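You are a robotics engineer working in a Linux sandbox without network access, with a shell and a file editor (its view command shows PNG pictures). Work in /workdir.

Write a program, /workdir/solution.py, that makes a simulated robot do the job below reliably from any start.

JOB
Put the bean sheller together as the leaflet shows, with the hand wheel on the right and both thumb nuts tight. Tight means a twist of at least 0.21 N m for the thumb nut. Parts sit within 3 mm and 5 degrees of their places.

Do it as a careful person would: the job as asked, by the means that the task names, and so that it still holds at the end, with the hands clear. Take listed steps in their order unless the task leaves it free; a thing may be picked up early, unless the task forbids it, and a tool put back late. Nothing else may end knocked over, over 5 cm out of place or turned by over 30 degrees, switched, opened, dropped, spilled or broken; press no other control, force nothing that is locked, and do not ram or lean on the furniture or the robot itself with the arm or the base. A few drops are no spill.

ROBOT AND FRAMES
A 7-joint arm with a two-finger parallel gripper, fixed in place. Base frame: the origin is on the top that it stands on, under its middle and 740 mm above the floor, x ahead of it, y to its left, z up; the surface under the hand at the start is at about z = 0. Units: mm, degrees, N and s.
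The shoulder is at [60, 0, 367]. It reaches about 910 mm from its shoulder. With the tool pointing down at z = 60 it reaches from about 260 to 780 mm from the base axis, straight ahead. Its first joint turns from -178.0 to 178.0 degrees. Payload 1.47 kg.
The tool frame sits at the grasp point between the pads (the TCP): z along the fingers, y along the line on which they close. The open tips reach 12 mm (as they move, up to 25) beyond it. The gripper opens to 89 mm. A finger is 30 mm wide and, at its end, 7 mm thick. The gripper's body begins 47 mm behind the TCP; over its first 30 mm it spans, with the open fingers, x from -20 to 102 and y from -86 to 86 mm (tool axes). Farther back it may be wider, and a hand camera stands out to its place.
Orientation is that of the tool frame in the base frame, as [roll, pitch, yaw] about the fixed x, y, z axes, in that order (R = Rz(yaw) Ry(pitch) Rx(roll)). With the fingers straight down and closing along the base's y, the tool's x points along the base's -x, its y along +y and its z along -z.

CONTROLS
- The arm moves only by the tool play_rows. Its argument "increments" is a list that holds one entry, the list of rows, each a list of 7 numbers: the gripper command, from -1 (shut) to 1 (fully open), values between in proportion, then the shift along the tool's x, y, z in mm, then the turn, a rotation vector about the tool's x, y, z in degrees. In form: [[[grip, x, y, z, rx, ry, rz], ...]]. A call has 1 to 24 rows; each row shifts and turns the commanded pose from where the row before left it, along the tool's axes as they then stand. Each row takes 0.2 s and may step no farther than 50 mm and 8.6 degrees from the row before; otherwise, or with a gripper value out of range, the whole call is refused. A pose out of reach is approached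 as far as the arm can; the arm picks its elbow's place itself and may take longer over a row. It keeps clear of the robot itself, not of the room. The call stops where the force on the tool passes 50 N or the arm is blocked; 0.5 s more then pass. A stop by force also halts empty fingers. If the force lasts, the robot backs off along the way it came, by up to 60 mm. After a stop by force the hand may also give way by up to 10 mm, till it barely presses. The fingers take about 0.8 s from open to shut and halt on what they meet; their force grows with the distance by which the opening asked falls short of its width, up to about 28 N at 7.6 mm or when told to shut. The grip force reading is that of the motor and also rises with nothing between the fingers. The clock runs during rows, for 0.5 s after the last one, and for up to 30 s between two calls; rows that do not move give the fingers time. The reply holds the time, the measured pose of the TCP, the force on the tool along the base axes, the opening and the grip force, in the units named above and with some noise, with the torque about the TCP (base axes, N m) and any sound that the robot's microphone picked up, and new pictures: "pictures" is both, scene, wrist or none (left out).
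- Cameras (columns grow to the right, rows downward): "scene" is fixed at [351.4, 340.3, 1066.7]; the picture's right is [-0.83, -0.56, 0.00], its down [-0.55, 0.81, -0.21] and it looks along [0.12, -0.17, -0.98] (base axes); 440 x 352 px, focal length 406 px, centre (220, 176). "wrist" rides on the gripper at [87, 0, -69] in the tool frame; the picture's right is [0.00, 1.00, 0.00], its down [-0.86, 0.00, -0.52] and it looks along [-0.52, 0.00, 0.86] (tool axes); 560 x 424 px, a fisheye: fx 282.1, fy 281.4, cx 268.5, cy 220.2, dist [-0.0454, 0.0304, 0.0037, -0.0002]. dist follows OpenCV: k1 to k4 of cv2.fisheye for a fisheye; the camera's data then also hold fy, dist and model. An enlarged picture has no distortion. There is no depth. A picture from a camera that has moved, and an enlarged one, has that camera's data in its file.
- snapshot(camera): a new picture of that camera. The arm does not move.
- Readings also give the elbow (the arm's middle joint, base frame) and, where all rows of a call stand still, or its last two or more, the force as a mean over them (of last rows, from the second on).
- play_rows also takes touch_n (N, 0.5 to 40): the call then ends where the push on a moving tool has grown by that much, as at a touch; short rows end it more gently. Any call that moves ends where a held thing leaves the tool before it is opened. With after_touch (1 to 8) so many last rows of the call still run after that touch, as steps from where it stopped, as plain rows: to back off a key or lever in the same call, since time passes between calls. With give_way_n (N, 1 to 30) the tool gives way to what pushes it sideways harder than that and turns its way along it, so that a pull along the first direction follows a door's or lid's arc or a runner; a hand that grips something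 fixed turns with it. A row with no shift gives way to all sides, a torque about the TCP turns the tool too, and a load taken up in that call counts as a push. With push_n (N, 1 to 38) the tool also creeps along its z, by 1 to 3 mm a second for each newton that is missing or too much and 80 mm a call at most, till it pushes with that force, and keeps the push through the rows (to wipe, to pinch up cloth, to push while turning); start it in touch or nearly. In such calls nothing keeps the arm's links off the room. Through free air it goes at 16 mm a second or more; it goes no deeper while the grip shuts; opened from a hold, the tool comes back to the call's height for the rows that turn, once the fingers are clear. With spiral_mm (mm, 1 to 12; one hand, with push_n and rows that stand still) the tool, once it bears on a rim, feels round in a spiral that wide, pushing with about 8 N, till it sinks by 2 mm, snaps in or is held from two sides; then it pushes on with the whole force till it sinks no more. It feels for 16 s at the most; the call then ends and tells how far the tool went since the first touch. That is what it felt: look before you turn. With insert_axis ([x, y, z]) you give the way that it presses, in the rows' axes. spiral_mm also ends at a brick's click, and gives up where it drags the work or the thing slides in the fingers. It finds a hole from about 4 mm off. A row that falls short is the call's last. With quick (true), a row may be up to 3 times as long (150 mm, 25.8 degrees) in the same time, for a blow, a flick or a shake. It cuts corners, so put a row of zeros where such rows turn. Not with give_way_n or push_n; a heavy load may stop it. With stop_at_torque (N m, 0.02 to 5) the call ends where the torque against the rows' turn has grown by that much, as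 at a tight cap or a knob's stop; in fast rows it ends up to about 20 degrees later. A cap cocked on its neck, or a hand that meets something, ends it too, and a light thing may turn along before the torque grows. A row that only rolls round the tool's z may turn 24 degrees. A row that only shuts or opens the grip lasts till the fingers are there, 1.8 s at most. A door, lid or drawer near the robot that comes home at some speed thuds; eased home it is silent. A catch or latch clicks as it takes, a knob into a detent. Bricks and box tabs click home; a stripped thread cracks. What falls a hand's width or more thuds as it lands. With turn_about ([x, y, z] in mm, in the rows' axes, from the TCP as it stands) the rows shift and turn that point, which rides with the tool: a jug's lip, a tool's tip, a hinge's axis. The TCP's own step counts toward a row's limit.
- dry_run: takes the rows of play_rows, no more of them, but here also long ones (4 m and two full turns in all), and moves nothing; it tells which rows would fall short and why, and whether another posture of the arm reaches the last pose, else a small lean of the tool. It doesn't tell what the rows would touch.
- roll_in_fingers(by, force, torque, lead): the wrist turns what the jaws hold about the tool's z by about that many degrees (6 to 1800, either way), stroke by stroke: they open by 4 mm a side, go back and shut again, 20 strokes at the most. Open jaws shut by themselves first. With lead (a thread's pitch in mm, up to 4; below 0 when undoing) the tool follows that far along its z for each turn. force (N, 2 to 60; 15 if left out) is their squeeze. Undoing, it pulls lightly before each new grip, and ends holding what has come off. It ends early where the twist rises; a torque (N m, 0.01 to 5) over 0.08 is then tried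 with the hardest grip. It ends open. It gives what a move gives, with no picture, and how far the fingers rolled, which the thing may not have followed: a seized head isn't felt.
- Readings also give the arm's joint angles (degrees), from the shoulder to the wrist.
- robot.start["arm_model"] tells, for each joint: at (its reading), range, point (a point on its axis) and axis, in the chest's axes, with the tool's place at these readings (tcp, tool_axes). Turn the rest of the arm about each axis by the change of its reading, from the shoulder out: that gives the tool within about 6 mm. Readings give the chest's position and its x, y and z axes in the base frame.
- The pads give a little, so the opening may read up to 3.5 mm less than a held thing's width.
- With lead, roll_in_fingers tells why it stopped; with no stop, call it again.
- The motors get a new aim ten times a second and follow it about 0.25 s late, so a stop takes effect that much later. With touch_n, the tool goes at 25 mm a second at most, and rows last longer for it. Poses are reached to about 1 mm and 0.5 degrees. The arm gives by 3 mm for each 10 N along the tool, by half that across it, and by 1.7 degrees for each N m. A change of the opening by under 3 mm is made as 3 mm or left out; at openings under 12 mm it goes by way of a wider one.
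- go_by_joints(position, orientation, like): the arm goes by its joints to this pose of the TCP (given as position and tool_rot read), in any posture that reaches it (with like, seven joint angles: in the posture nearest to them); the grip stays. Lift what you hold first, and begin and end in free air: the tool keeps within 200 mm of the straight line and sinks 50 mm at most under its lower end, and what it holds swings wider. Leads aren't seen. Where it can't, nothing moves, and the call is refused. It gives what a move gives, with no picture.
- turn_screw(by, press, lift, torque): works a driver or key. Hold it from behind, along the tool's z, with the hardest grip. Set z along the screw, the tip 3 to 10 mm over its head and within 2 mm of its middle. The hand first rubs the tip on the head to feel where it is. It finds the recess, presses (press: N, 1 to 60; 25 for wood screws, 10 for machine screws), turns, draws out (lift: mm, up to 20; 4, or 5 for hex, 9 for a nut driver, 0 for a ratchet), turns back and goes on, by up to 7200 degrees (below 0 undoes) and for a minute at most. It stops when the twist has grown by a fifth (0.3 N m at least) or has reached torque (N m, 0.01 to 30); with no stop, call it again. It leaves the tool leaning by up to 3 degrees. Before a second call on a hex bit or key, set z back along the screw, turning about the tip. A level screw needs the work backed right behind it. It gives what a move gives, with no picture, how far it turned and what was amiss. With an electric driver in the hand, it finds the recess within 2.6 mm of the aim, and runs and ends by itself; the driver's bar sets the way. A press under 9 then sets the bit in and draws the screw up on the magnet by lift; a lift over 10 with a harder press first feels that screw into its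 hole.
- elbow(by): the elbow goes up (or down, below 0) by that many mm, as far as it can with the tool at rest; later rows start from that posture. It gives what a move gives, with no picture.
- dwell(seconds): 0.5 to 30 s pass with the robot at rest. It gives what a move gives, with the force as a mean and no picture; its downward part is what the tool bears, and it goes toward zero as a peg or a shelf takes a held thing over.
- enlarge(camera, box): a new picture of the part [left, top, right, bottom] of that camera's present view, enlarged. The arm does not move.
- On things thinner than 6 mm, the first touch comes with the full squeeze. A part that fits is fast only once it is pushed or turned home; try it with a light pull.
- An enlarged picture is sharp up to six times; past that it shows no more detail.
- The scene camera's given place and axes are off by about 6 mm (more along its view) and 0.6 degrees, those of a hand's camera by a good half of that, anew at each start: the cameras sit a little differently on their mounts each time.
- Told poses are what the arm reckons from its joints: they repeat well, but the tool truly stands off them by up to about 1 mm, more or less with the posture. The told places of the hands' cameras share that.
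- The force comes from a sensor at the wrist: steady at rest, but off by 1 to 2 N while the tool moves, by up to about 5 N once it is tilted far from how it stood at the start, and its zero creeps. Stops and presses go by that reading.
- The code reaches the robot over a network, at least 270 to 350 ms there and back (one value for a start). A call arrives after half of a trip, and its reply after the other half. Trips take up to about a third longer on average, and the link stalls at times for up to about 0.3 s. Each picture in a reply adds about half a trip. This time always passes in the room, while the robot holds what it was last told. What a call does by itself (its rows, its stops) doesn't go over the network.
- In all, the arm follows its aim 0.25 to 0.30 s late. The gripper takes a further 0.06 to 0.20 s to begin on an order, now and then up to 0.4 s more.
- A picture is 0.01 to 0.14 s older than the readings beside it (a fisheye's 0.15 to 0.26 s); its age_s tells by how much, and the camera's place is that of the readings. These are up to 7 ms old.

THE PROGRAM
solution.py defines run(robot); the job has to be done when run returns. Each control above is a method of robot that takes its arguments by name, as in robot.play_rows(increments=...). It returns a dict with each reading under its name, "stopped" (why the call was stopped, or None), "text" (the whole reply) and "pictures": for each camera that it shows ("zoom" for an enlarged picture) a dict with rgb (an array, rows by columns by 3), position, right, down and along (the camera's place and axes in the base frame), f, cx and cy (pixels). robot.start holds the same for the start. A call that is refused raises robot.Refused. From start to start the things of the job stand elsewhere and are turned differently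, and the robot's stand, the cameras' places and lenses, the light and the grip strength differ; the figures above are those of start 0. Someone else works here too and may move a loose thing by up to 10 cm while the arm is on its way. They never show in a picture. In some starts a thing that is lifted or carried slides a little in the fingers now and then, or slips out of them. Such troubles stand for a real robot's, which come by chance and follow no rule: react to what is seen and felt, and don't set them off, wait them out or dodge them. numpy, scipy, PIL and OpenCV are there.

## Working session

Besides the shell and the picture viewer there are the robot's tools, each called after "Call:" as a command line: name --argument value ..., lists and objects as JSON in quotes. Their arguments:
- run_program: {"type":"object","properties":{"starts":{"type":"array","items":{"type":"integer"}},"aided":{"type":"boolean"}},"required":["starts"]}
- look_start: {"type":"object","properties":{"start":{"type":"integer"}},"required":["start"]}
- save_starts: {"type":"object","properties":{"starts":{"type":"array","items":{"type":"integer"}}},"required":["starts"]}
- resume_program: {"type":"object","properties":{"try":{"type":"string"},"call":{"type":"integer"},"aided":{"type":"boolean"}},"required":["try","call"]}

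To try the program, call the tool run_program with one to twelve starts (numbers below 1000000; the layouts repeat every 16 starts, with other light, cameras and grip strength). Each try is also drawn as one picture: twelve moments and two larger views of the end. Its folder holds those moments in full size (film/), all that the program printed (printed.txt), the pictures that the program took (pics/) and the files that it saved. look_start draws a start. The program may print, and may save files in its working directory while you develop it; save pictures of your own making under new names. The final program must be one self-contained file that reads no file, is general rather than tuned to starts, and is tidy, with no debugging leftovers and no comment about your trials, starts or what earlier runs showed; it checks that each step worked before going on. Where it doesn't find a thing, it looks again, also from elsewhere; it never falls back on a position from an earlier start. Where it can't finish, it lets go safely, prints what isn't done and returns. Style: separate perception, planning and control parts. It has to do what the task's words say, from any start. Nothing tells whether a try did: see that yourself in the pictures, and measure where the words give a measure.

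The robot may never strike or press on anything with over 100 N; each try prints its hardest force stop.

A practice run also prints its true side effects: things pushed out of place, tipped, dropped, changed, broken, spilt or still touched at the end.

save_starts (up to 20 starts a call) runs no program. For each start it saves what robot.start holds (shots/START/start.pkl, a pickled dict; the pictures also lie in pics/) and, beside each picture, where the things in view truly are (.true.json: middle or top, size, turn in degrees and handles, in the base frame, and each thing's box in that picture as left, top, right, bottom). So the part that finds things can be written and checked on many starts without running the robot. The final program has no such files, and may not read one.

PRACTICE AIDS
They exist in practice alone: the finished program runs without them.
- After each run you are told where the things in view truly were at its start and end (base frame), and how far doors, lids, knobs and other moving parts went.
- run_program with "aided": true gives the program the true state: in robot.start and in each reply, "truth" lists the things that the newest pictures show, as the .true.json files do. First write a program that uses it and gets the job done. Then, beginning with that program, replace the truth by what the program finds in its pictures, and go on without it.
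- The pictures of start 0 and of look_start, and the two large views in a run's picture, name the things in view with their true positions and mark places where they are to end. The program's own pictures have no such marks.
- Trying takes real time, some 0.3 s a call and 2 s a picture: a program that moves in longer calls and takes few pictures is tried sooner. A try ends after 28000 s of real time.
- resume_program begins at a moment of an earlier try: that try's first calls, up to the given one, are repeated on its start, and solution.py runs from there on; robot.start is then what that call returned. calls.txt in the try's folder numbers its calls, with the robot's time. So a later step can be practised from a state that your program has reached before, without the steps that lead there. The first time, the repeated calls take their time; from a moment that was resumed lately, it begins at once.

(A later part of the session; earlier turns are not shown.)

Call:
run_program --starts '[233,234,235,236,237,238]' --aided false

```text
start 233: the program ran to its end; ended at 1215 s after 772 calls; force stops 0; side effects: none; picture: runs/042_start233/film.png
truly, at the start (base frame, mm): sheller frame middle [363.0, 138.0, 63.0], turned 171.0 degrees; roller bearing middle [508.0, -50.0, 14.0], turned 94.0 degrees; roller bearing middle [509.0, 25.0, 14.0], turned -134.0 degrees; roller bearing middle [581.0, 1.0, 14.0], turned 20.0 degrees; roller bearing middle [571.0, 118.0, 14.0], turned -168.0 degrees; drive roller middle [86.0, -246.0, 21.0], turned -144.0 degrees; pressure roller middle [211.0, -372.0, 36.0], turned -140.0 degrees; feed chute middle [480.0, 246.0, 37.0], turned 115.0 degrees; finger guard middle [674.0, 83.0, 18.0], turned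 48.0 degrees; thumb nut middle [280.0, -237.0, 9.0], turned -39.0 degrees; thumb nut middle [359.0, -207.0, 9.0], turned -8.0 degrees
truly, at the end (base frame, mm): sheller frame middle [364.0, 138.0, 63.0], turned 171.0 degrees; roller bearing middle [303.0, 137.0, 86.0], turned 171.0 degrees; drive roller middle [354.0, 129.0, 63.0], turned 171.0 degrees; feed chute middle [369.0, 168.0, 51.0], turned 171.0 degrees; finger guard middle [361.0, 125.0, 119.0], turned 171.0 degrees; thumb nut middle [300.0, 118.0, 122.0], turned 118.0 degrees; thumb nut middle [418.0, 99.0, 122.0], turned 135.0 degrees
The bean sheller is assembled and both thumb nuts are tight.

start 234: the program ran to its end; ended at 3379 s after 1984 calls; force stops 0; side effects: sh nut1 on the floor; picture: runs/042_start234/film.png
truly, at the start (base frame, mm): sheller frame middle [396.0, 130.0, 63.0], turned 36.0 degrees; roller bearing middle [607.0, 164.0, 14.0], turned 172.0 degrees; roller bearing middle [596.0, 74.0, 14.0], turned 104.0 degrees; roller bearing middle [641.0, 236.0, 14.0], turned 147.0 degrees; roller bearing middle [689.0, 320.0, 14.0], turned 105.0 degrees; drive roller middle [251.0, -24.0, 36.0], turned -165.0 degrees; pressure roller middle [278.0, -92.0, 36.0], turned -165.0 degrees; feed chute middle [545.0, 218.0, 37.0], turned 35.0 degrees; finger guard middle [800.0, 312.0, 18.0], turned 27.0 degrees; thumb nut middle [435.0, -114.0, 9.0], turned -145.0 degrees; thumb nut middle [449.0, -294.0, 9.0], turned -15.0 degrees; roller rest middle [268.0, -56.0, 20.0], turned -165.0 degrees
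truly, at the end (base frame, mm): sheller frame middle [396.0, 130.0, 63.0], turned 36.0 degrees; drive roller middle [396.0, 143.0, 63.0], turned 36.0 degrees; feed chute middle [414.0, 106.0, 51.0], turned 36.0 degrees; finger guard middle [389.0, 140.0, 119.0], turned 36.0 degrees; thumb nut middle [331.0, 119.0, 122.0], turned 68.0 degrees; celery salt jar middle [48.0, -297.0, 41.0], turned -138.0 degrees; onion powder jar middle [105.0, -354.0, 41.0], turned -128.0 degrees; allspice jar middle [-7.0, -352.0, 41.0], turned -137.0 degrees; bouillon jar middle [49.0, -409.0, 41.0], turned -133.0 degrees; thyme jar middle [-62.0, -407.0, 41.0], turned -141.0 degrees; cayenne jar middle [-6.0, -464.0, 41.0], turned -131.0 degrees; jar sifter middle [-11.0, -251.0, 8.0], turned -135.0 degrees; jar sifter middle [-62.0, -302.0, 8.0], turned -135.0 degrees
right upper bearing: the bearing slipped out of the fingers
chute: the chute slipped out of the fingers
right thumb nut: the thumb nut does not go in
right thumb nut: the frame or a thumb nut is not to be seen
right thumb nut: the frame or a thumb nut is not to be seen
right thumb nut: the frame or a thumb nut is not to be seen
Not done: right thumb nut

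start 235: the program ran to its end; ended at 1288 s after 846 calls; force stops 0; side effects: none; picture: runs/042_start235/film.png
truly, at the start (base frame, mm): sheller frame middle [316.0, -117.0, 63.0], turned -142.0 degrees; roller bearing middle [620.0, 33.0, 14.0], turned -177.0 degrees; roller bearing middle [246.0, -9.0, 14.0], turned 15.0 degrees; roller bearing middle [238.0, 127.0, 14.0], turned -165.0 degrees; roller bearing middle [518.0, -37.0, 14.0], turned -159.0 degrees; drive roller middle [90.0, -204.0, 36.0], turned -124.0 degrees; pressure roller middle [154.0, -237.0, 36.0], turned -124.0 degrees; feed chute middle [474.0, 123.0, 37.0], turned 115.0 degrees; finger guard middle [698.0, 117.0, 18.0], turned -129.0 degrees; thumb nut middle [176.0, -360.0, 9.0], turned 177.0 degrees; thumb nut middle [135.0, -426.0, 9.0], turned -176.0 degrees; sheller leaflet middle [530.0, -292.0, 133.0], turned -135.0 degrees
truly, at the end (base frame, mm): sheller frame middle [316.0, -117.0, 63.0], turned -142.0 degrees; roller bearing middle [275.0, -162.0, 86.0], turned 38.0 degrees; drive roller middle [316.0, -130.0, 63.0], turned -142.0 degrees; feed chute middle [297.0, -93.0, 51.0], turned 38.0 degrees; finger guard middle [323.0, -128.0, 119.0], turned -142.0 degrees; thumb nut middle [381.0, -103.0, 122.0], turned -67.0 degrees; thumb nut middle [287.0, -177.0, 122.0], turned -41.0 degrees; roller rest middle [124.0, -217.0, 20.0], turned -124.0 degrees; sheller leaflet middle [530.0, -292.0, 133.0], turned -135.0 degrees
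chute: the chute can't go in as it is held
The bean sheller is assembled and both thumb nuts are tight.

start 236: the program ran to its end; ended at 1277 s after 787 calls; force stops 0; side effects: none; picture: runs/042_start236/film.png
truly, at the start (base frame, mm): sheller frame middle [287.0, 116.0, 63.0], turned -102.0 degrees; roller bearing middle [173.0, 362.0, 14.0], turned -12.0 degrees; roller bearing middle [200.0, 449.0, 14.0], turned 9.0 degrees; roller bearing middle [425.0, 145.0, 14.0], turned -71.0 degrees; roller bearing middle [415.0, 65.0, 14.0], turned -150.0 degrees; drive roller middle [274.0, -101.0, 36.0], turned -99.0 degrees; pressure roller middle [347.0, -104.0, 36.0], turned -99.0 degrees; feed chute middle [256.0, 608.0, 37.0], turned 162.0 degrees; finger guard middle [290.0, 316.0, 18.0], turned -75.0 degrees; thumb nut middle [435.0, -30.0, 9.0], turned 56.0 degrees; thumb nut middle [561.0, -110.0, 9.0], turned -62.0 degrees; sheller leaflet middle [583.0, 155.0, 133.0], turned -91.0 degrees; roller rest middle [311.0, -99.0, 20.0], turned -99.0 degrees
truly, at the end (base frame, mm): sheller frame middle [287.0, 116.0, 63.0], turned -102.0 degrees; drive roller middle [296.0, 107.0, 63.0], turned -102.0 degrees; feed chute middle [258.0, 123.0, 51.0], turned -102.0 degrees; finger guard middle [300.0, 113.0, 119.0], turned -102.0 degrees; thumb nut middle [329.0, 169.0, 122.0], turned 16.0 degrees; thumb nut middle [303.0, 51.0, 122.0], turned 140.0 degrees; roller rest middle [311.0, -99.0, 20.0], turned -99.0 degrees; sheller leaflet middle [583.0, 155.0, 133.0], turned -91.0 degrees
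The bean sheller is assembled and both thumb nuts are tight.

start 237: the program ran to its end; ended at 1417 s after 888 calls; force stops 0; side effects: none; picture: runs/042_start237/film.png
truly, at the start (base frame, mm): sheller frame middle [271.0, 201.0, 63.0], turned -99.0 degrees; roller bearing middle [394.0, 140.0, 14.0], turned 54.0 degrees; roller bearing middle [307.0, 612.0, 14.0], turned 151.0 degrees; roller bearing middle [349.0, 466.0, 14.0], turned -72.0 degrees; roller bearing middle [432.0, 531.0, 14.0], turned -54.0 degrees; drive roller middle [198.0, -102.0, 36.0], turned -97.0 degrees; pressure roller middle [270.0, -103.0, 36.0], turned -97.0 degrees; feed chute middle [407.0, 397.0, 37.0], turned -62.0 degrees; finger guard middle [206.0, 473.0, 18.0], turned 59.0 degrees; thumb nut middle [346.0, 49.0, 9.0], turned 27.0 degrees; thumb nut middle [402.0, -28.0, 9.0], turned 70.0 degrees; sheller leaflet middle [585.0, 166.0, 133.0], turned -91.0 degrees
truly, at the end (base frame, mm): sheller frame middle [271.0, 201.0, 63.0], turned -99.0 degrees; drive roller middle [280.0, 191.0, 63.0], turned -99.0 degrees; feed chute middle [241.0, 205.0, 51.0], turned -99.0 degrees; finger guard middle [284.0, 199.0, 119.0], turned -99.0 degrees; thumb nut middle [290.0, 137.0, 122.0], turned 148.0 degrees; thumb nut middle [309.0, 255.0, 122.0], turned -67.0 degrees; sheller leaflet middle [585.0, 166.0, 133.0], turned -91.0 degrees; roller rest middle [234.0, -99.0, 20.0], turned -97.0 degrees
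left upper bearing: the bearing slipped out of the fingers
The bean sheller is assembled and both thumb nuts are tight.

start 238: the program ran to its end; ended at 1812 s after 1170 calls; force stops 1, the hardest at 96 N; side effects: none; picture: runs/042_start238/film.png
truly, at the start (base frame, mm): sheller frame middle [322.0, 250.0, 63.0], turned -90.0 degrees; roller bearing middle [296.0, 404.0, 14.0], turned 49.0 degrees; roller bearing middle [437.0, 254.0, 14.0], turned 126.0 degrees; roller bearing middle [351.0, 115.0, 14.0], turned -163.0 degrees; roller bearing middle [208.0, 350.0, 14.0], turned -147.0 degrees; drive roller middle [320.0, -13.0, 36.0], turned -117.0 degrees; pressure roller middle [388.0, -38.0, 36.0], turned -117.0 degrees; feed chute middle [403.0, 409.0, 37.0], turned -7.0 degrees; finger guard middle [421.0, 654.0, 18.0], turned 70.0 degrees; thumb nut middle [443.0, 197.0, 9.0], turned 114.0 degrees; thumb nut middle [428.0, 106.0, 9.0], turned 148.0 degrees
truly, at the end (base frame, mm): sheller frame middle [322.0, 250.0, 63.0], turned -90.0 degrees; roller bearing middle [332.0, 310.0, 86.0], turned -90.0 degrees; roller bearing middle [332.0, 190.0, 87.0], turned -90.0 degrees; drive roller middle [332.0, 243.0, 63.0], turned -90.0 degrees; pressure roller middle [332.0, 250.0, 91.0], turned -90.0 degrees; feed chute middle [292.0, 250.0, 51.0], turned -90.0 degrees; finger guard middle [335.0, 251.0, 119.0], turned -90.0 degrees; thumb nut middle [352.0, 190.0, 122.0], turned 86.0 degrees; thumb nut middle [352.0, 310.0, 122.0], turned -56.0 degrees; sheller leaflet middle [576.0, 250.0, 133.0], turned -90.0 degrees; roller rest middle [355.0, -22.0, 20.0], turned -117.0 degrees
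left lower bearing: the fingers missed the bearing
right lower bearing: it stands 11 mm too high
right lower bearing: it stands 9 mm too high
right lower bearing: it stands 7 mm too high
The bean sheller is assembled and both thumb nuts are tight.
```

View /workdir/runs/042_start234/film.png

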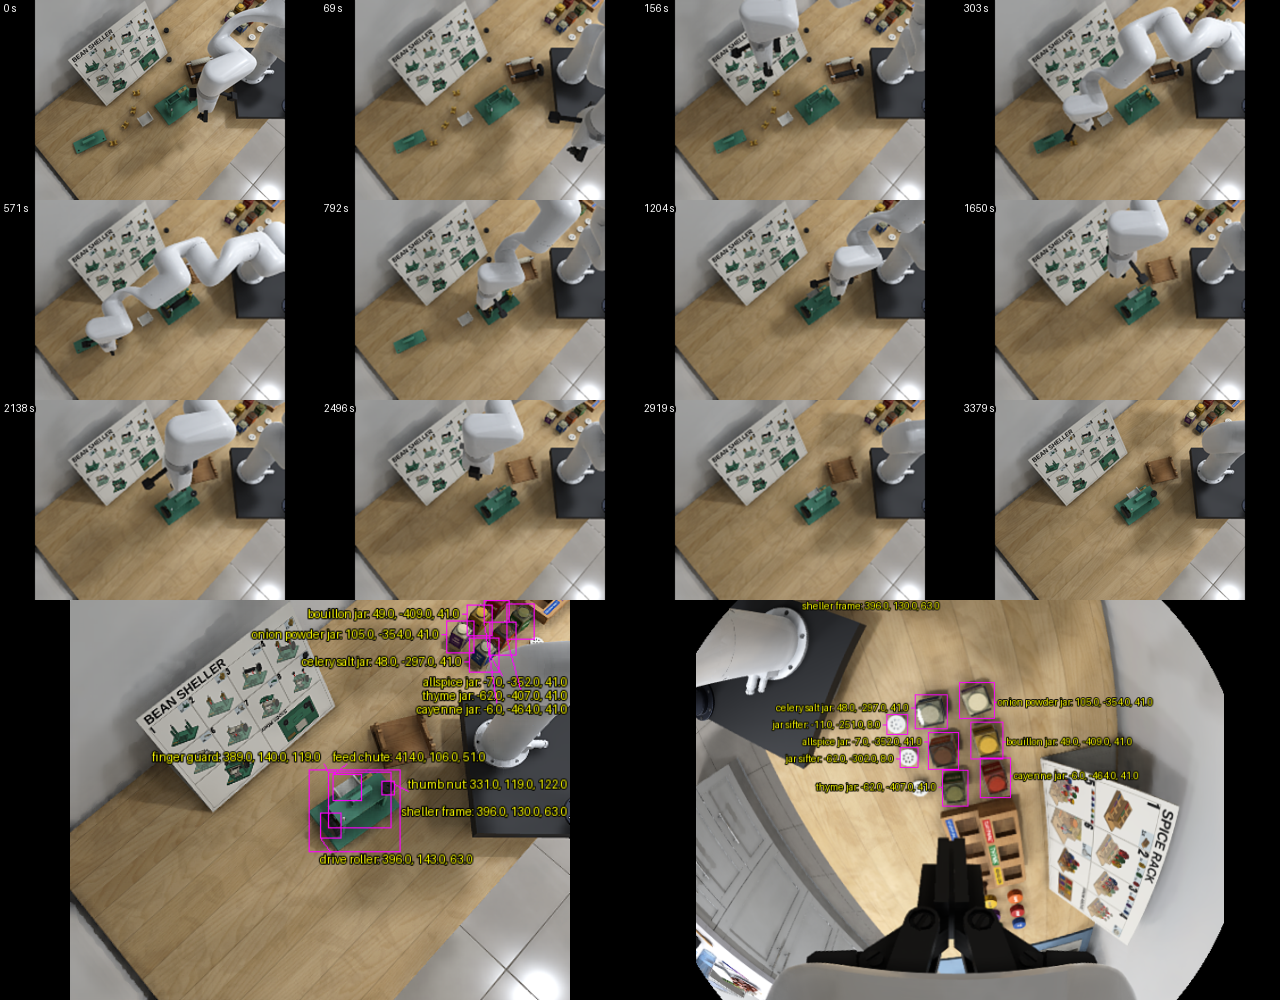

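Call:
run_program --starts '[239,240,241,242]' --aided false

```text
start 239: the program ran to its end; ended at 1311 s after 855 calls; force stops 0; side effects: none; picture: runs/043_start239/film.png
truly, at the start (base frame, mm): sheller frame middle [350.0, 175.0, 63.0], turned 99.0 degrees; roller bearing middle [380.0, 437.0, 14.0], turned 85.0 degrees; roller bearing middle [421.0, 370.0, 14.0], turned 26.0 degrees; roller bearing middle [346.0, 340.0, 14.0], turned -174.0 degrees; roller bearing middle [214.0, 292.0, 14.0], turned 7.0 degrees; drive roller middle [240.0, -86.0, 36.0], turned -74.0 degrees; pressure roller middle [307.0, -59.0, 36.0], turned -74.0 degrees; feed chute middle [242.0, 374.0, 37.0], turned -154.0 degrees; finger guard middle [494.0, 530.0, 18.0], turned -153.0 degrees; thumb nut middle [383.0, -49.0, 9.0], turned 175.0 degrees; thumb nut middle [464.0, -22.0, 9.0], turned -175.0 degrees; sheller leaflet middle [582.0, 227.0, 133.0], turned -90.0 degrees; roller rest middle [272.0, -68.0, 20.0], turned -74.0 degrees
truly, at the end (base frame, mm): sheller frame middle [351.0, 175.0, 63.0], turned 99.0 degrees; roller bearing middle [331.0, 232.0, 86.0], turned -81.0 degrees; roller bearing middle [351.0, 114.0, 86.0], turned -81.0 degrees; roller bearing middle [331.0, 232.0, 58.0], turned 99.0 degrees; roller bearing middle [351.0, 114.0, 58.0], turned -81.0 degrees; drive roller middle [339.0, 180.0, 63.0], turned 99.0 degrees; pressure roller middle [341.0, 172.0, 91.0], turned -80.0 degrees; feed chute middle [381.0, 179.0, 51.0], turned 99.0 degrees; finger guard middle [339.0, 173.0, 119.0], turned 99.0 degrees; thumb nut middle [331.0, 110.0, 122.0], turned 11.0 degrees; thumb nut middle [312.0, 229.0, 122.0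], turned -133.0 degrees; sheller leaflet middle [582.0, 227.0, 133.0], turned -90.0 degrees; roller rest middle [272.0, -68.0, 20.0], turned -74.0 degrees
right lower bearing: the fingers missed the bearing
The bean sheller is assembled and both thumb nuts are tight.

start 240: the program ran to its end; ended at 1847 s after 1141 calls; force stops 0; side effects: none; picture: runs/043_start240/film.png
truly, at the start (base frame, mm): sheller frame middle [534.0, 58.0, 63.0], turned -47.0 degrees; roller bearing middle [695.0, 324.0, 14.0], turned 43.0 degrees; roller bearing middle [589.0, 334.0, 14.0], turned -30.0 degrees; roller bearing middle [429.0, 160.0, 14.0], turned 96.0 degrees; roller bearing middle [665.0, 284.0, 14.0], turned 123.0 degrees; drive roller middle [317.0, -58.0, 36.0], turned -162.0 degrees; pressure roller middle [347.0, -124.0, 36.0], turned -162.0 degrees; feed chute middle [572.0, 457.0, 37.0], turned 125.0 degrees; finger guard middle [822.0, 234.0, 18.0], turned -138.0 degrees; thumb nut middle [524.0, -281.0, 9.0], turned -11.0 degrees; thumb nut middle [483.0, -226.0, 9.0], turned -27.0 degrees; sheller leaflet middle [703.0, -79.0, 133.0], turned -133.0 degrees; roller rest middle [335.0, -89.0, 20.0], turned -162.0 degrees
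truly, at the end (base frame, mm): sheller frame middle [534.0, 58.0, 63.0], turned -47.0 degrees; roller bearing middle [500.0, 109.0, 86.0], turned -47.0 degrees; roller bearing middle [500.0, 109.0, 58.0], turned 133.0 degrees; drive roller middle [547.0, 60.0, 63.0], turned -47.0 degrees; feed chute middle [512.0, 37.0, 51.0], turned -47.0 degrees; finger guard middle [544.0, 67.0, 119.0], turned -47.0 degrees; thumb nut middle [596.0, 34.0, 122.0], turned 180.0 degrees; thumb nut middle [515.0, 122.0, 122.0], turned -147.0 degrees; sheller leaflet middle [703.0, -79.0, 133.0], turned -133.0 degrees; roller rest middle [335.0, -89.0, 20.0], turned -162.0 degrees
chute: the arm did not get where it was sent
right thumb nut: the thumb nut slipped out of the fingers
right thumb nut: the thumb nut slipped out of the fingers
The bean sheller is assembled and both thumb nuts are tight.

start 241: the program ran to its end; ended at 1613 s after 946 calls; force stops 0; side effects: none; picture: runs/043_start241/film.png
truly, at the start (base frame, mm): sheller frame middle [316.0, 246.0, 63.0], turned -69.0 degrees; roller bearing middle [147.0, 248.0, 14.0], turned 61.0 degrees; roller bearing middle [328.0, 618.0, 14.0], turned -85.0 degrees; roller bearing middle [154.0, 94.0, 14.0], turned 48.0 degrees; roller bearing middle [192.0, 432.0, 14.0], turned -94.0 degrees; drive roller middle [266.0, -93.0, 36.0], turned -78.0 degrees; pressure roller middle [335.0, -70.0, 36.0], turned -78.0 degrees; feed chute middle [212.0, 584.0, 37.0], turned 102.0 degrees; finger guard middle [344.0, 484.0, 18.0], turned 31.0 degrees; thumb nut middle [323.0, 34.0, 9.0], turned -3.0 degrees; thumb nut middle [446.0, -121.0, 9.0], turned -17.0 degrees
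truly, at the end (base frame, mm): sheller frame middle [316.0, 246.0, 63.0], turned -69.0 degrees; roller bearing middle [304.0, 306.0, 86.0], turned -69.0 degrees; roller bearing middle [304.0, 306.0, 58.0], turned -69.0 degrees; drive roller middle [329.0, 242.0, 63.0], turned -69.0 degrees; feed chute middle [288.0, 236.0, 51.0], turned 111.0 degrees; finger guard middle [327.0, 250.0, 119.0], turned -69.0 degrees; thumb nut middle [365.0, 201.0, 122.0], turned -116.0 degrees; thumb nut middle [322.0, 313.0, 122.0], turned -51.0 degrees; sheller leaflet middle [526.0, 169.0, 133.0], turned -90.0 degrees; roller rest middle [299.0, -78.0, 20.0], turned -78.0 degrees
right lower bearing: the fingers missed the bearing
The bean sheller is assembled and both thumb nuts are tight.

start 242: the program ran to its end; ended at 1354 s after 829 calls; force stops 0; side effects: none; picture: runs/043_start242/film.png
truly, at the start (base frame, mm): sheller frame middle [279.0, 112.0, 63.0], turned -100.0 degrees; roller bearing middle [408.0, 93.0, 14.0], turned -55.0 degrees; roller bearing middle [395.0, 438.0, 14.0], turned -95.0 degrees; roller bearing middle [204.0, 363.0, 14.0], turned -37.0 degrees; roller bearing middle [409.0, 32.0, 14.0], turned -173.0 degrees; drive roller middle [190.0, -127.0, 36.0], turned -77.0 degrees; pressure roller middle [258.0, -103.0, 36.0], turned -77.0 degrees; feed chute middle [355.0, 346.0, 37.0], turned 125.0 degrees; finger guard middle [86.0, 397.0, 18.0], turned -38.0 degrees; thumb nut middle [426.0, -45.0, 9.0], turned 127.0 degrees; thumb nut middle [437.0, -231.0, 9.0], turned 154.0 degrees; sheller leaflet middle [567.0, 133.0, 133.0], turned -90.0 degrees; roller rest middle [223.0, -111.0, 20.0], turned -77.0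 degrees
truly, at the end (base frame, mm): sheller frame middle [279.0, 112.0, 63.0], turned -100.0 degrees; drive roller middle [287.0, 102.0, 63.0], turned -100.0 degrees; feed chute middle [249.0, 117.0, 51.0], turned 81.0 degrees; finger guard middle [290.0, 109.0, 119.0], turned -100.0 degrees; thumb nut middle [298.0, 48.0, 122.0], turned -40.0 degrees; thumb nut middle [318.0, 166.0, 122.0], turned -175.0 degrees; roller rest middle [222.0, -111.0, 20.0], turned -77.0 degrees; sheller leaflet middle [567.0, 133.0, 133.0], turned -90.0 degrees
left lower bearing: the fingers missed the bearing
The bean sheller is assembled and both thumb nuts are tight.
```

```bash
cd /workdir; cp solution.py final_043.py; rm -rf src_043; cp -r src src_043; ls runs/043_start241 runs/043_start241/film; ls runs/042_start234/pics | wc -l; grep -n -i "chute" solution.py | head -60
```

```text
runs/043_start241:
calls.txt
film
film.png
pics
printed.txt
solution.py

runs/043_start241/film:
00_0s.png
01_48s.png
02_86s.png
03_148s.png
04_248s.png
05_391s.png
06_539s.png
07_746s.png
08_923s.png
09_1136s.png
10_1330s.png
11_1613s.png
988
224:def chute_shape():
400:CHUTE = Kind("chute", chute_shape(), "grey",
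443:         Seat("chute", CHUTE, shift(0, SOCKET_Y, SOCKET_FLOOR), 13.0),
1936:    KINDS = (GUARD, DRIVE_ROLLER, PRESSURE_ROLLER, REST, BEARING, NUT, CHUTE)
```

View /workdir/runs/043_start241/film.png

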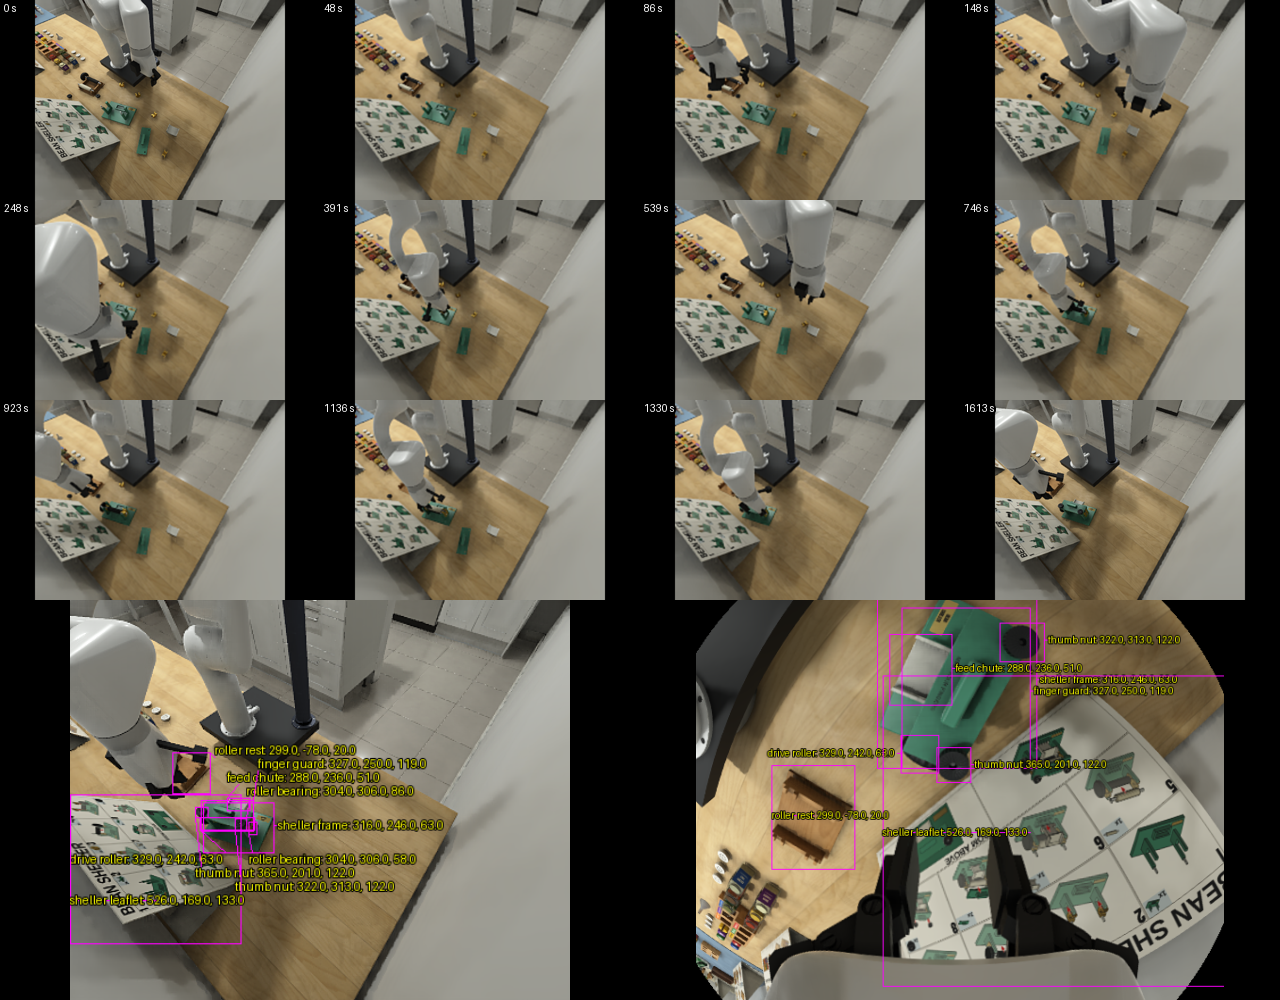

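View /workdir/runs/043_start239/film.png

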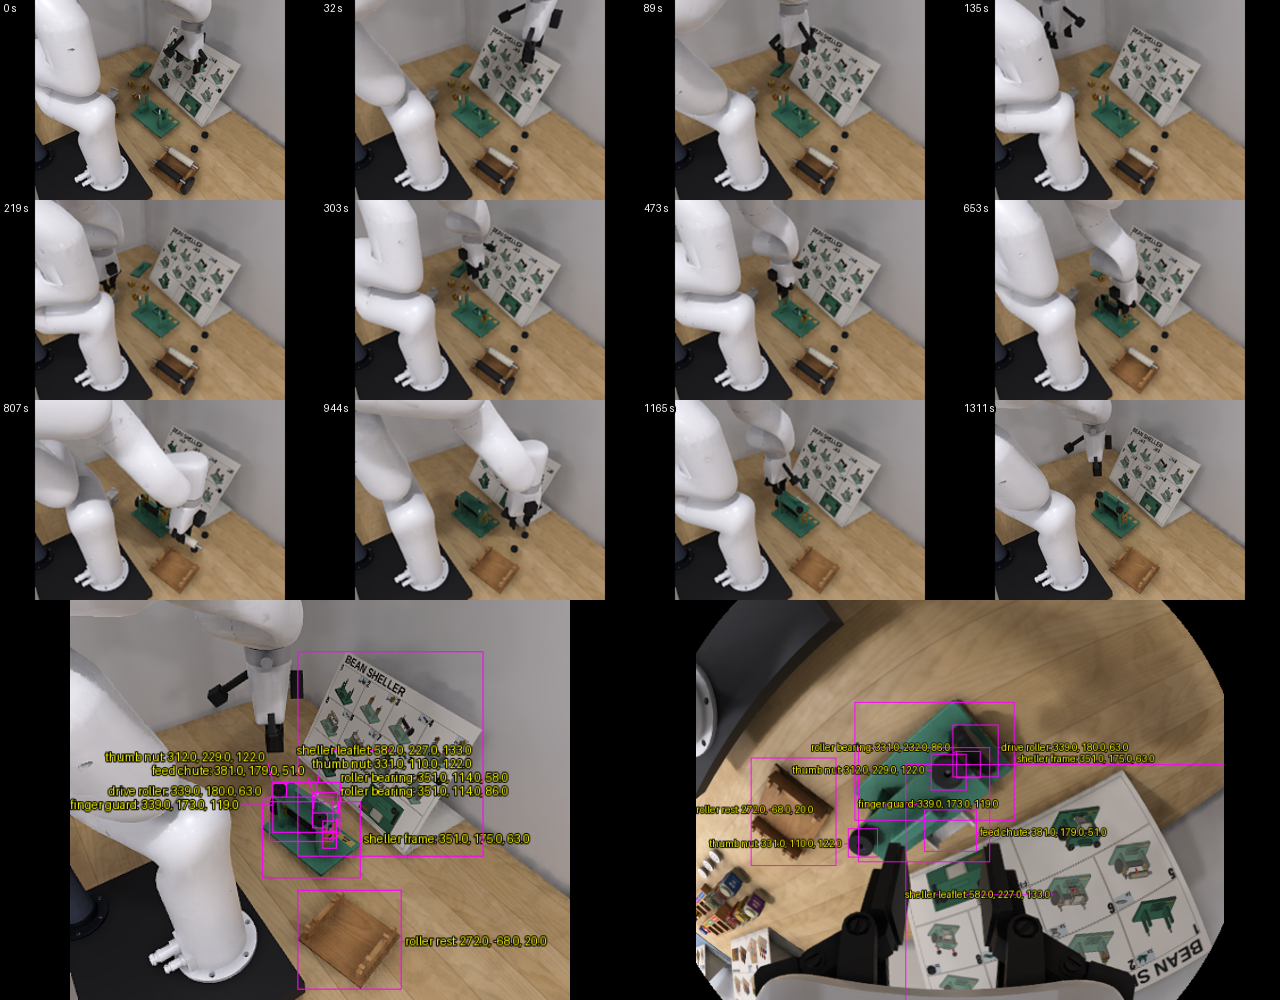

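```bash
cd /workdir; wc -l src/*; sed -n 1,470p solution.py
```

```text
   176 src/00_head.py
   111 src/10_shapes.py
   217 src/15_parts.py
   214 src/20_vision.py
   122 src/22_fit.py
   316 src/24_chart.py
    85 src/40_kin.py
   435 src/42_plan.py
   251 src/50_arm.py
   207 src/55_scout.py
   304 src/60_job.py
  2438 total
"""Assemble the bean sheller.

The file has five parts: geometry, the parts' shapes, perception, planning and
control; the job itself comes last. Units are mm, degrees and N, and a pose is
a 4 x 4 matrix in the base frame unless a name says otherwise.
"""
import copy
import itertools
from contextlib import suppress
from dataclasses import dataclass, field, replace
from functools import cached_property, lru_cache, partial

import cv2
import numpy as np
from scipy.spatial import ConvexHull
from scipy.spatial.transform import Rotation


# --------------------------------------------------------------------------
# Geometry
# --------------------------------------------------------------------------

X, Y, Z = np.eye(3)


def pose(position=(0, 0, 0), rotation=None):
    matrix = np.eye(4)
    matrix[:3, 3] = position
    if rotation is not None:
        matrix[:3, :3] = rotation
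    return matrix


def shift(x=0.0, y=0.0, z=0.0):
    return pose((x, y, z))


def turn(axis, degrees):
    """The pose that turns about a unit axis through the origin."""
    return pose(rotation=cv2.Rodrigues(np.radians(degrees) * np.asarray(axis, float))[0])


def twist(vector):
    """The pose for a small shift (mm) and rotation vector (radians)."""
    return pose(vector[:3], cv2.Rodrigues(np.array(vector[3:], float))[0])


def inverse(matrix):
    return pose(-matrix[:3, :3].T @ matrix[:3, 3], matrix[:3, :3].T)


def carry(matrix, points):
    return np.asarray(points, float) @ matrix[:3, :3].T + matrix[:3, 3]


def unit(vectors):
    return vectors / np.maximum(np.linalg.norm(vectors, axis=-1, keepdims=True), 1e-9)


def rotation_vector(matrix):
    return Rotation.from_matrix(matrix[:3, :3]).as_rotvec()


def angle_between(a, b):
    return float(np.degrees(np.arccos(np.clip(unit(a) @ unit(b), -1, 1))))


def heading(vector):
    return float(np.degrees(np.arctan2(vector[1], vector[0])))


def wrap(degrees):
    return (degrees + 180) % 360 - 180


def blend(start, end, share):
    """The pose that lies the given share of the way from start to end."""
    swing = rotation_vector(inverse(start) @ end) * share
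    return pose(start[:3, 3] + (end[:3, 3] - start[:3, 3]) * share,
                start[:3, :3] @ cv2.Rodrigues(swing)[0])


def box(x, y, z):
    return np.array(list(itertools.product(x, y, z)), float)


def prism(x, outline):
    """An outline in the y-z plane drawn out along x."""
    return np.array([(a, b, c) for a in x for b, c in outline], float)


def lathe(profile, axis, sides=32):
    """A round body about the x or z axis from (place along the axis, radius) pairs."""
    angles = np.arange(sides) * 2 * np.pi / sides
    points = np.array([(radius * np.cos(a), radius * np.sin(a), along)
                       for along, radius in profile for a in angles])
    return points[:, [2, 0, 1]] if axis == "x" else points


def circle(centre, radius):
    return lathe([(0, radius)], "z", 20) + centre


def surface_points(pieces, spacing):
    """Points strewn over the faces of convex pieces, their corners among them."""
    points = []
    for corners in pieces:
        for triangle in corners[ConvexHull(corners).simplices]:
            count = int(np.linalg.norm(triangle - np.roll(triangle, 1, 0), axis=1).max() / spacing) + 1
            shares = np.array([(i, j, count - i - j) for i in range(count + 1) for j in range(count + 1 - i)])
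            points.append(shares @ triangle / count)
    points = np.vstack(points)
    _, distinct = np.unique(np.round(points / spacing).astype(int), axis=0, return_index=True)
    return np.vstack([points[distinct]] + list(pieces))


class Shape:
    """A union of convex pieces, each of one colour, with lines drawn on it."""

    def __init__(self, pieces, marks=()):
        self.pieces = [corners for _, corners in pieces]
        self.colours = [colour for colour, _ in pieces]
        self.corners = np.vstack(self.pieces + list(marks))
        self.low, self.high = self.corners.min(0), self.corners.max(0)
        self.middle = (self.low + self.high) / 2
        self.radius = float(np.linalg.norm(self.corners - self.middle, axis=1).max())
        planes, self.first_plane, edges, normals, base = [], [], [], [], 0
        for corners in self.pieces:
            hull = ConvexHull(corners)
            self.first_plane.append(len(planes))
            _, distinct = np.unique(hull.equations.round(4) + 0.0, axis=0, return_index=True)
            planes.extend(hull.equations[distinct])
            for face, neighbours in enumerate(hull.neighbors):
                for corner, other in enumerate(neighbours):
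                    sides = hull.equations[[face, other], :3]
                    if face < other and sides[0] @ sides[1] < 0.9999:
                        edges.append(base + np.delete(hull.simplices[face], corner))
                        normals.append(sides)
            base += len(corners)
        self.drawn = np.arange(len(edges) + sum(map(len, marks))) >= len(edges)
        for loop in marks:
            edges.extend(base + np.array([i, (i + 1) % len(loop)]) for i in range(len(loop)))
            normals.extend([(Z, Z)] * len(loop))
            base += len(loop)
        self.planes, self.edges, self.edge_normals = map(np.array, (planes, edges, normals))
        self.sharp = np.einsum("ij,ij->i", *self.edge_normals.transpose(1, 0, 2)) < 0.8

    @cached_property
    def skin(self):
        return surface_points(self.pieces, 6)

    @cached_property
    def wires(self):
        """Points along the lines between each piece's corners, for a lens that bends them."""
        shares = np.linspace(0, 1, 7)[:, None, None, None]
        return [corners if len(corners) > 16 else (corners * shares + corners[:, None] * (1 - shares)).reshape(-1, 3)
                for corners in self.pieces]

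    def lowest(self, place):
        return float(carry(place, self.corners)[:, 2].min())

    def cast(self, origin, rays):
        """How far along each ray the shape is met (inf for a miss), and the normal there."""
        slope = rays @ self.planes[:, :3].T
        height = self.planes[:, :3] @ origin + self.planes[:, 3]
        reach = -height / np.where(np.abs(slope) < 1e-12, 1e-12, slope)
        entries = np.where(slope < 0, reach, -np.inf)
        enter = np.maximum.reduceat(entries, self.first_plane, axis=1)
        leave = np.minimum.reduceat(np.where(slope < 0, np.inf, reach), self.first_plane, axis=1)
        depth = np.where((enter < leave) & (enter > 0), enter, np.inf).min(1)
        return depth, self.planes[np.abs(entries - np.nan_to_num(depth, posinf=0)[:, None]).argmin(1), :3]

    def distance(self, points):
        """A lower bound of each point's distance from the shape; below 0 inside."""
        heights = points @ self.planes[:, :3].T + self.planes[:, 3]
        return np.maximum.reduceat(heights, self.first_plane, axis=1).min(1)


# --------------------------------------------------------------------------
# The shapes of the parts and of the robot
# --------------------------------------------------------------------------

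# In the frame's own axes x runs along the rollers to the hand wheel, y to the back.
BASE_TOP, SOCKET_FLOOR, SLOT_FLOOR, POST_TOP, NUT_FLOOR, STUD_TOP = 13.1, 14.0, 43.8, 101.2, 113.0, 125.0
POST_X, SLOT_Y, STUD_Y, SOCKET_Y = 60.5, 10.2, 30.0, -30.1
BEARING_HEIGHT, SHAFT_HEIGHT = 28.0, 19.5
GUARD_TOP, GUARD_HOLE_Y = 13.7, 17.1


def frame_shape():
    pieces = [("green", box((-95, 95), (-60, 60), (0, BASE_TOP)))]
    for side in (-1, 1):
        x = (side * POST_X - 4.9, side * POST_X + 4.9)
        pieces.append(("green", box(x, (SLOT_Y - 25.1, SLOT_Y + 25.1), (BASE_TOP, SLOT_FLOOR))))
        for way in (-1, 1):
            post = [(12.5, SLOT_FLOOR), (25.1, SLOT_FLOOR), (25.1, POST_TOP), (14.5, POST_TOP), (12.5, POST_TOP - 3)]
            pieces.append(("green", prism(x, [(SLOT_Y + way * y, z) for y, z in post])))
        stud = lathe([(POST_TOP, 3), (STUD_TOP - 1, 3), (STUD_TOP, 2)], "z", 12)
        pieces.append(("steel", stud + (side * POST_X, STUD_Y, 0)))
        pieces.append(("green", box((side * 29, side * 34), (SOCKET_Y - 17, SOCKET_Y + 17), (BASE_TOP, 26.6))))
        pieces.append(("green", box((-29, 29), (SOCKET_Y + side * 12, SOCKET_Y + side * 17), (BASE_TOP, 26.6))))
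    label = box((-89.9, -43.3), (-52.3, -36.2), (BASE_TOP,))[[0, 1, 3, 2]]
    return Shape(pieces, [label])


def bearing_shape():
    pieces = []
    for x, wide, foot in (((-9.55, -5.6), 17.1, 12.5), ((5.6, 9.55), 17.1, 12.5), ((-5.6, 5.6), 12.05, 11.7)):
        pieces.append(("brass", prism(x, [(-foot, 0), (foot, 0), (wide, 14), (-wide, 14)])))
        for way in (-1, 1):
            ear = [(5.5, 14), (wide, 14), (wide, BEARING_HEIGHT), (7, BEARING_HEIGHT), (5.5, BEARING_HEIGHT - 2)]
            pieces.append(("brass", prism(x, [(way * y, z) for y, z in ear])))
    return Shape(pieces)


def roller_shape(colour, wheel):
    pieces = [("steel", lathe([(-72, 5), (74 if wheel else 72, 5)], "x", 12)),
              (colour, lathe([(-50, 11.6), (-48, 13.55), (48, 13.55), (50, 11.6)], "x", 24))]
    if wheel:
        pieces.append(("black", lathe([(74, 29.5), (76.4, 31.9), (85.6, 31.9), (88, 29.5)], "x")))
    return Shape(pieces)


def chute_shape():
    pieces = [box((-28, 28), (-11.1, 11.1), (0, 13.6)), box((-19.7, 19.7), (-6.1, 6.1), (13.6, 58)),
              box((-30.1, 30.1), (-22.1, 22.1), (58, 61))]
    pieces += [box((side * 26.2, side * 30.1), (-22.1, 22.1), (61, 73)) for side in (-1, 1)]
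    return Shape([("grey", piece) for piece in pieces])


def guard_shape():
    pieces = [box((-72, 72), (-27.5, 27.5), (7, GUARD_TOP)), box((-27.6, 27.6), (-9.6, 4.6), (GUARD_TOP, 36))]
    pieces += [box((side * 50.8, side * 70), (-26, 26), (0, 7)) for side in (-1, 1)]
    holes = [circle((side * POST_X, GUARD_HOLE_Y, GUARD_TOP), 3.7) for side in (-1, 1)]
    return Shape([("green", piece) for piece in pieces], holes)


def nut_shape():
    return Shape([("black", lathe([(5.8, 13.95), (18, 13.95)], "z")), ("black", lathe([(0, 8), (5.8, 8)], "z", 20))],
                 [circle((0, 0, 18), 3.4)])


def rest_shape():
    pieces = [box((-70, 70), (-62, 62), (0, 4))]
    for side in (-1, 1):
        x = (side * 53, side * 63)
        pieces.append(box(x, (-54, 54), (4, 31)))
        pieces += [box(x, (y - 3, y + 3), (31, 39)) for y in (-45.5, -26.5, 26.5, 45.5)]
    return Shape([("brown", piece) for piece in pieces])


def leaflet_shape():
    return Shape([("white", prism((-210, 210), [(-96.5, 2), (-94, 0), (57, 263), (54.5, 265)])),
                  ("white", box((-210, 210), (-96.5, 96.5), (0, 3)))])


def tip_reach(opening):
    """How far the finger tips stand beyond the TCP; the linkage swings them forward as they close."""
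    return float(np.sqrt(54.7 ** 2 - (opening / 2 - 7.5) ** 2) - 29.2)


def finger_pieces(opening):
    half, tip = opening / 2, tip_reach(opening)
    link = [(half + 6, tip - 42), (half + 16, tip - 38), (half + 36, tip - 58), (min(half + 52, 87), tip - 70),
            (min(half + 52, 87), tip - 82), (50, -92), (12, -47)]
    pieces = []
    for side in (-1, 1):
        pieces += [box((-15.5, 15.5), (side * half, side * (half + 7)), (tip - 42, tip)),
                   box((-8.5, 8.5), (side * (half + 7), side * (half + 13.5)), (tip - 45, tip - 9)),
                   prism((-15, 15), [(side * y, z) for y, z in link])]
    return pieces


@lru_cache(maxsize=None)
def hand_shape(opening):
    return Shape([("black", piece) for piece in finger_pieces(opening) + [HAND_BODY]])


HAND_BODY = np.vstack([box((-22, 22), (-51, 51), (-47,)), box((-37, 37), (-51, 51), (-130, -150))])
HAND_FITTINGS = [box((-59, -30), (-19, 19), (-122, -82)), box((72, 114), (-20, 20), (-106, -62)),
                 np.vstack([box((30,), (-8, 8), (-136, -112)), box((80,), (-8, 8), (-106, -84))]),
                 lathe([(-290, 48), (-150, 48)], "z", 12)]
STAND = Shape([("black", box((-139, 139), (-137, 214), (68, 101))),
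               ("grey", lathe([(0, 125), (68, 125)], "z", 16)),
               ("black", lathe([(101, 48), (1100, 48)], "z", 12) + (-100, 165, 0))])
ARM_BASE = Shape([("white", lathe([(101, 68), (430, 68)], "z", 16) + (60, 0, 0))])
ROBOT_BASE = [(STAND, np.eye(4)), (ARM_BASE, np.eye(4))]


# --------------------------------------------------------------------------
# The parts: how they lie, how they can be held and where they belong
# --------------------------------------------------------------------------

@dataclass(eq=False)
class Grip:
    """The tool's pose in a part's frame. Only a grip that `fits` serves to build the part in."""
    tool: np.ndarray
    width: float
    cost: float
    fits: bool

    @property
    def opening(self):
        """The least opening at which the fingers are clear of the part."""
        return self.width + 7


def grips_about(centre, closing, width, depths, leans=(-60, -45, -30, -20, -10, 0, 10, 20, 30, 45, 60), cost=0.0):
    """Grips that close along one axis, from above or leaning, with the tips this far past the centre."""
    down = unit(closing * closing[2] - Z) if abs(closing[2]) < 0.99 else X
    upright = pose(rotation=np.array([np.cross(closing, down), closing, down]).T)
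    return [Grip(pose(centre) @ upright @ turn(Y, lean) @ turn(Z, flip) @ shift(z=depth - tip_reach(width)),
                 width, cost + 0.6 * rank, True)
            for rank, depth in enumerate(depths) for lean in leans for flip in (0, 180)]


def grips_round(centre, closing, width, depths=(4, 0, -4)):
    """Grips from all round one axis, also with a corner of the pads, to pick a fallen part up."""
    return [Grip(grip.tool @ shift(aside), width, grip.cost + 1.5 + abs(aside) / 9, False)
            for grip in grips_about(centre, closing, width, depths, np.arange(-180, 180, 7.5))
            for aside in (0, -6, 6, -11, 11)]


def attitudes(pitches, spin=0):
    """Rotations that sample how a part may lean, if it looks alike again after `spin` degrees about its z."""
    return [turn(Y, pitch) @ turn(Z, yaw) for pitch in pitches
            for yaw in np.linspace(0, spin, max(int(spin / 22 * np.sin(np.radians(pitch))), 1), endpoint=False)]


@dataclass(eq=False)
class Kind:
    """A sort of thing. It is `alike` under some rotations, may have any of the `tumbled` attitudes after
    a fall, and stays put on the table in the `resting` ones, of which the first is the upright one."""
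    name: str
    shape: Shape
    colour: str
    grips: list = field(default_factory=list)
    alike: list = field(default_factory=lambda: [np.eye(4)])
    tumbled: list = field(default_factory=list)
    resting: list = field(default_factory=lambda: [np.eye(4)])
    cradled: list = field(default_factory=list)

    def angle_apart(self, one, other):
        """The least turn, in degrees, between two poses of the part."""
        trace = max(np.sum(one[:3, :3] * (other @ same)[:3, :3]) for same in self.alike)
        return np.degrees(np.arccos(np.clip((trace - 1) / 2, -1, 1)))

    def turned(self, place, axis, degrees):
        """A pose turned about an axis of the base through the part's middle."""
        middle = carry(place, self.shape.middle)
        return pose(middle) @ turn(axis, degrees) @ pose(-middle) @ place

    def lying(self, attitude):
        """The pose on the table, with its middle over the origin, for a rotation of the shape."""
        middle = carry(attitude, self.shape.middle)
        return shift(-middle[0], -middle[1], -self.shape.lowest(attitude)) @ attitude

    def settled(self, place, degrees, gap):
        """The pose of rest on the table that is within so many degrees and mm of a pose; else that pose itself."""
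        ups = [place[:3, :3] @ (attitude @ same)[2, :3] for attitude in self.resting for same in self.alike]
        up = max(ups, key=lambda up: up[2])
        level = self.turned(place, unit(np.cross(up, Z)), angle_between(up, Z))
        near = angle_between(up, Z) < degrees and self.shape.lowest(level) < gap
        return shift(z=-self.shape.lowest(level)) @ level if near else place


def roller_kind(name, colour, wheel):
    grips = []
    for roll in (0, -20, 20, -40, 40):
        closing = turn(X, roll)[:3, 1]
        for x in (18, 0, -18):
            grips += grips_about((x, 0, 0), closing, 27.1, (7, 2), cost=abs(x - 18 * wheel) / 12)
        for x in (-38, 38):
            grips += [replace(grip, fits=False) for grip in grips_about((x, 0, 0), closing, 27.1, (7, 2), cost=5)]
    ends = (0,) if wheel else (0, 180)
    alike = [turn(X, roll) @ turn(Z, end) for end in ends for roll in (0, -20, 20, -40, 40)]
    return Kind(name, roller_shape(colour, wheel), colour, grips, alike, attitudes(range(-90, 91, 15)),
                [turn(Y, -8.4 * wheel)], [shift(z=36)])


def nut_grips():
    """Only a grip along its axis fits, since the wrist has to turn it."""
    grips = []
    for closing in (turn(Z, yaw)[:3, 0] for yaw in range(0, 180, 30)):
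        grips += grips_about((0, 0, 12), closing, 27.9, (5, -1), (0,)) + grips_round((0, 0, 12), closing, 27.9, (5, 2, 0))
    return grips


END_FOR_END = [np.eye(4), turn(Z, 180)]
ALL_PITCHES = np.arange(0, 181, 22.5)
FRAME = Kind("frame", frame_shape(), "green")
REST = Kind("roller rest", rest_shape(), "brown", alike=END_FOR_END)
LEAFLET = Kind("leaflet", leaflet_shape(), "white")
BEARING = Kind("bearing", bearing_shape(), "brass",
               grips_about((0, 0, 20), X, 19.1, (4, 0)) + grips_round((0, 0, 15), X, 19.1)
               + grips_round((0, 0, 19), Y, 34.2) + grips_round((0, 0, 14), Z, 28),
               END_FOR_END, attitudes(ALL_PITCHES, 180), [np.eye(4), turn(X, 68), turn(Y, 90), turn(X, 180)])
DRIVE_ROLLER = roller_kind("drive roller", "black", wheel=True)
PRESSURE_ROLLER = roller_kind("pressure roller", "cream", wheel=False)
CHUTE = Kind("chute", chute_shape(), "grey",
             grips_about((0, 0, 66), X, 60.2, (7,)) + grips_round((0, 0, 64), X, 60.2, (7, 0))
             + grips_round((0, 0, 36), X, 39.4, (4,)) + grips_round((0, 0, 36), Y, 12.2, (4,))
             + grips_round((0, 0, 7), X, 56, (4,)) + grips_round((0, 0, 66), Y, 44.2, (0, -15)),
             END_FOR_END, attitudes(ALL_PITCHES, 180), [np.eye(4), turn(X, 79.3), turn(Y, 87.9), turn(X, 180)])
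GUARD = Kind("guard", guard_shape(), "green",
             grips_about((0, -2.5, 27), Y, 13.9, (9, 3, -1))
             + grips_about((0, -2.5, 27), X, 55.8, (9, 3, -1), cost=0.5)
             + [grip for x in (-48, 0, 48) for grip in grips_round((x, 0, 10), Y, 55, (4,))],
             tumbled=attitudes(ALL_PITCHES, 360))
NUT = Kind("thumb nut", nut_shape(), "black", nut_grips(), [turn(Z, yaw) for yaw in range(0, 360, 30)],
           attitudes(range(0, 181, 15)), [np.eye(4), turn(X, 90), turn(X, 180)])


@dataclass(eq=False)
class Seat:
    """Where a part belongs in the frame, and heights over that: where it starts to enter, under which it
    has surely entered, and to which the hand must be able to bring it, leaning no more than `steepest`.
    The seat counts as filled if a picture bears out the share `shown` of the part's edges."""
    name: str
    kind: Kind
    place: np.ndarray
    entry: float
    entered: float = 4.5
    release: float = 0.0
    steepest: float = 50.0
    shown: float = 0.45


def bearing_seats(name, floor):
    entry = POST_TOP - floor
    return [Seat(f"{side} {name} bearing", BEARING, shift(x, SLOT_Y, floor), entry,
                 entered=entry - 7, release=entry - 19, steepest=25.0, shown=0.6)
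            for side, x in (("left", -POST_X), ("right", POST_X))]


def roller_seat(kind, floor):
    return Seat(kind.name, kind, shift(0, SLOT_Y, floor + SHAFT_HEIGHT), 22.5)


UPPER_FLOOR = SLOT_FLOOR + BEARING_HEIGHT
SEATS = [*bearing_seats("lower", SLOT_FLOOR), roller_seat(DRIVE_ROLLER, SLOT_FLOOR),
         *bearing_seats("upper", UPPER_FLOOR), roller_seat(PRESSURE_ROLLER, UPPER_FLOOR),
         Seat("chute", CHUTE, shift(0, SOCKET_Y, SOCKET_FLOOR), 13.0),
         Seat("guard", GUARD, shift(0, STUD_Y - GUARD_HOLE_Y, POST_TOP), STUD_TOP - POST_TOP),
         *[Seat(f"{side} thumb nut", NUT, shift(x, STUD_Y, NUT_FLOOR), STUD_TOP - NUT_FLOOR, 9.0)
           for side, x in (("left", -POST_X), ("right", POST_X))]]


@dataclass(eq=False)
class Thing:
    kind: Kind
    place: np.ndarray

    @property
    def middle(self):
        return carry(self.place, self.kind.shape.middle)

    @property
    def body(self):
        return self.kind.shape, self.place


@dataclass
class Load:
    """A part in the fingers, with its pose in the tool's frame."""
    kind: Kind
    place: np.ndarray
    grip: Grip
```

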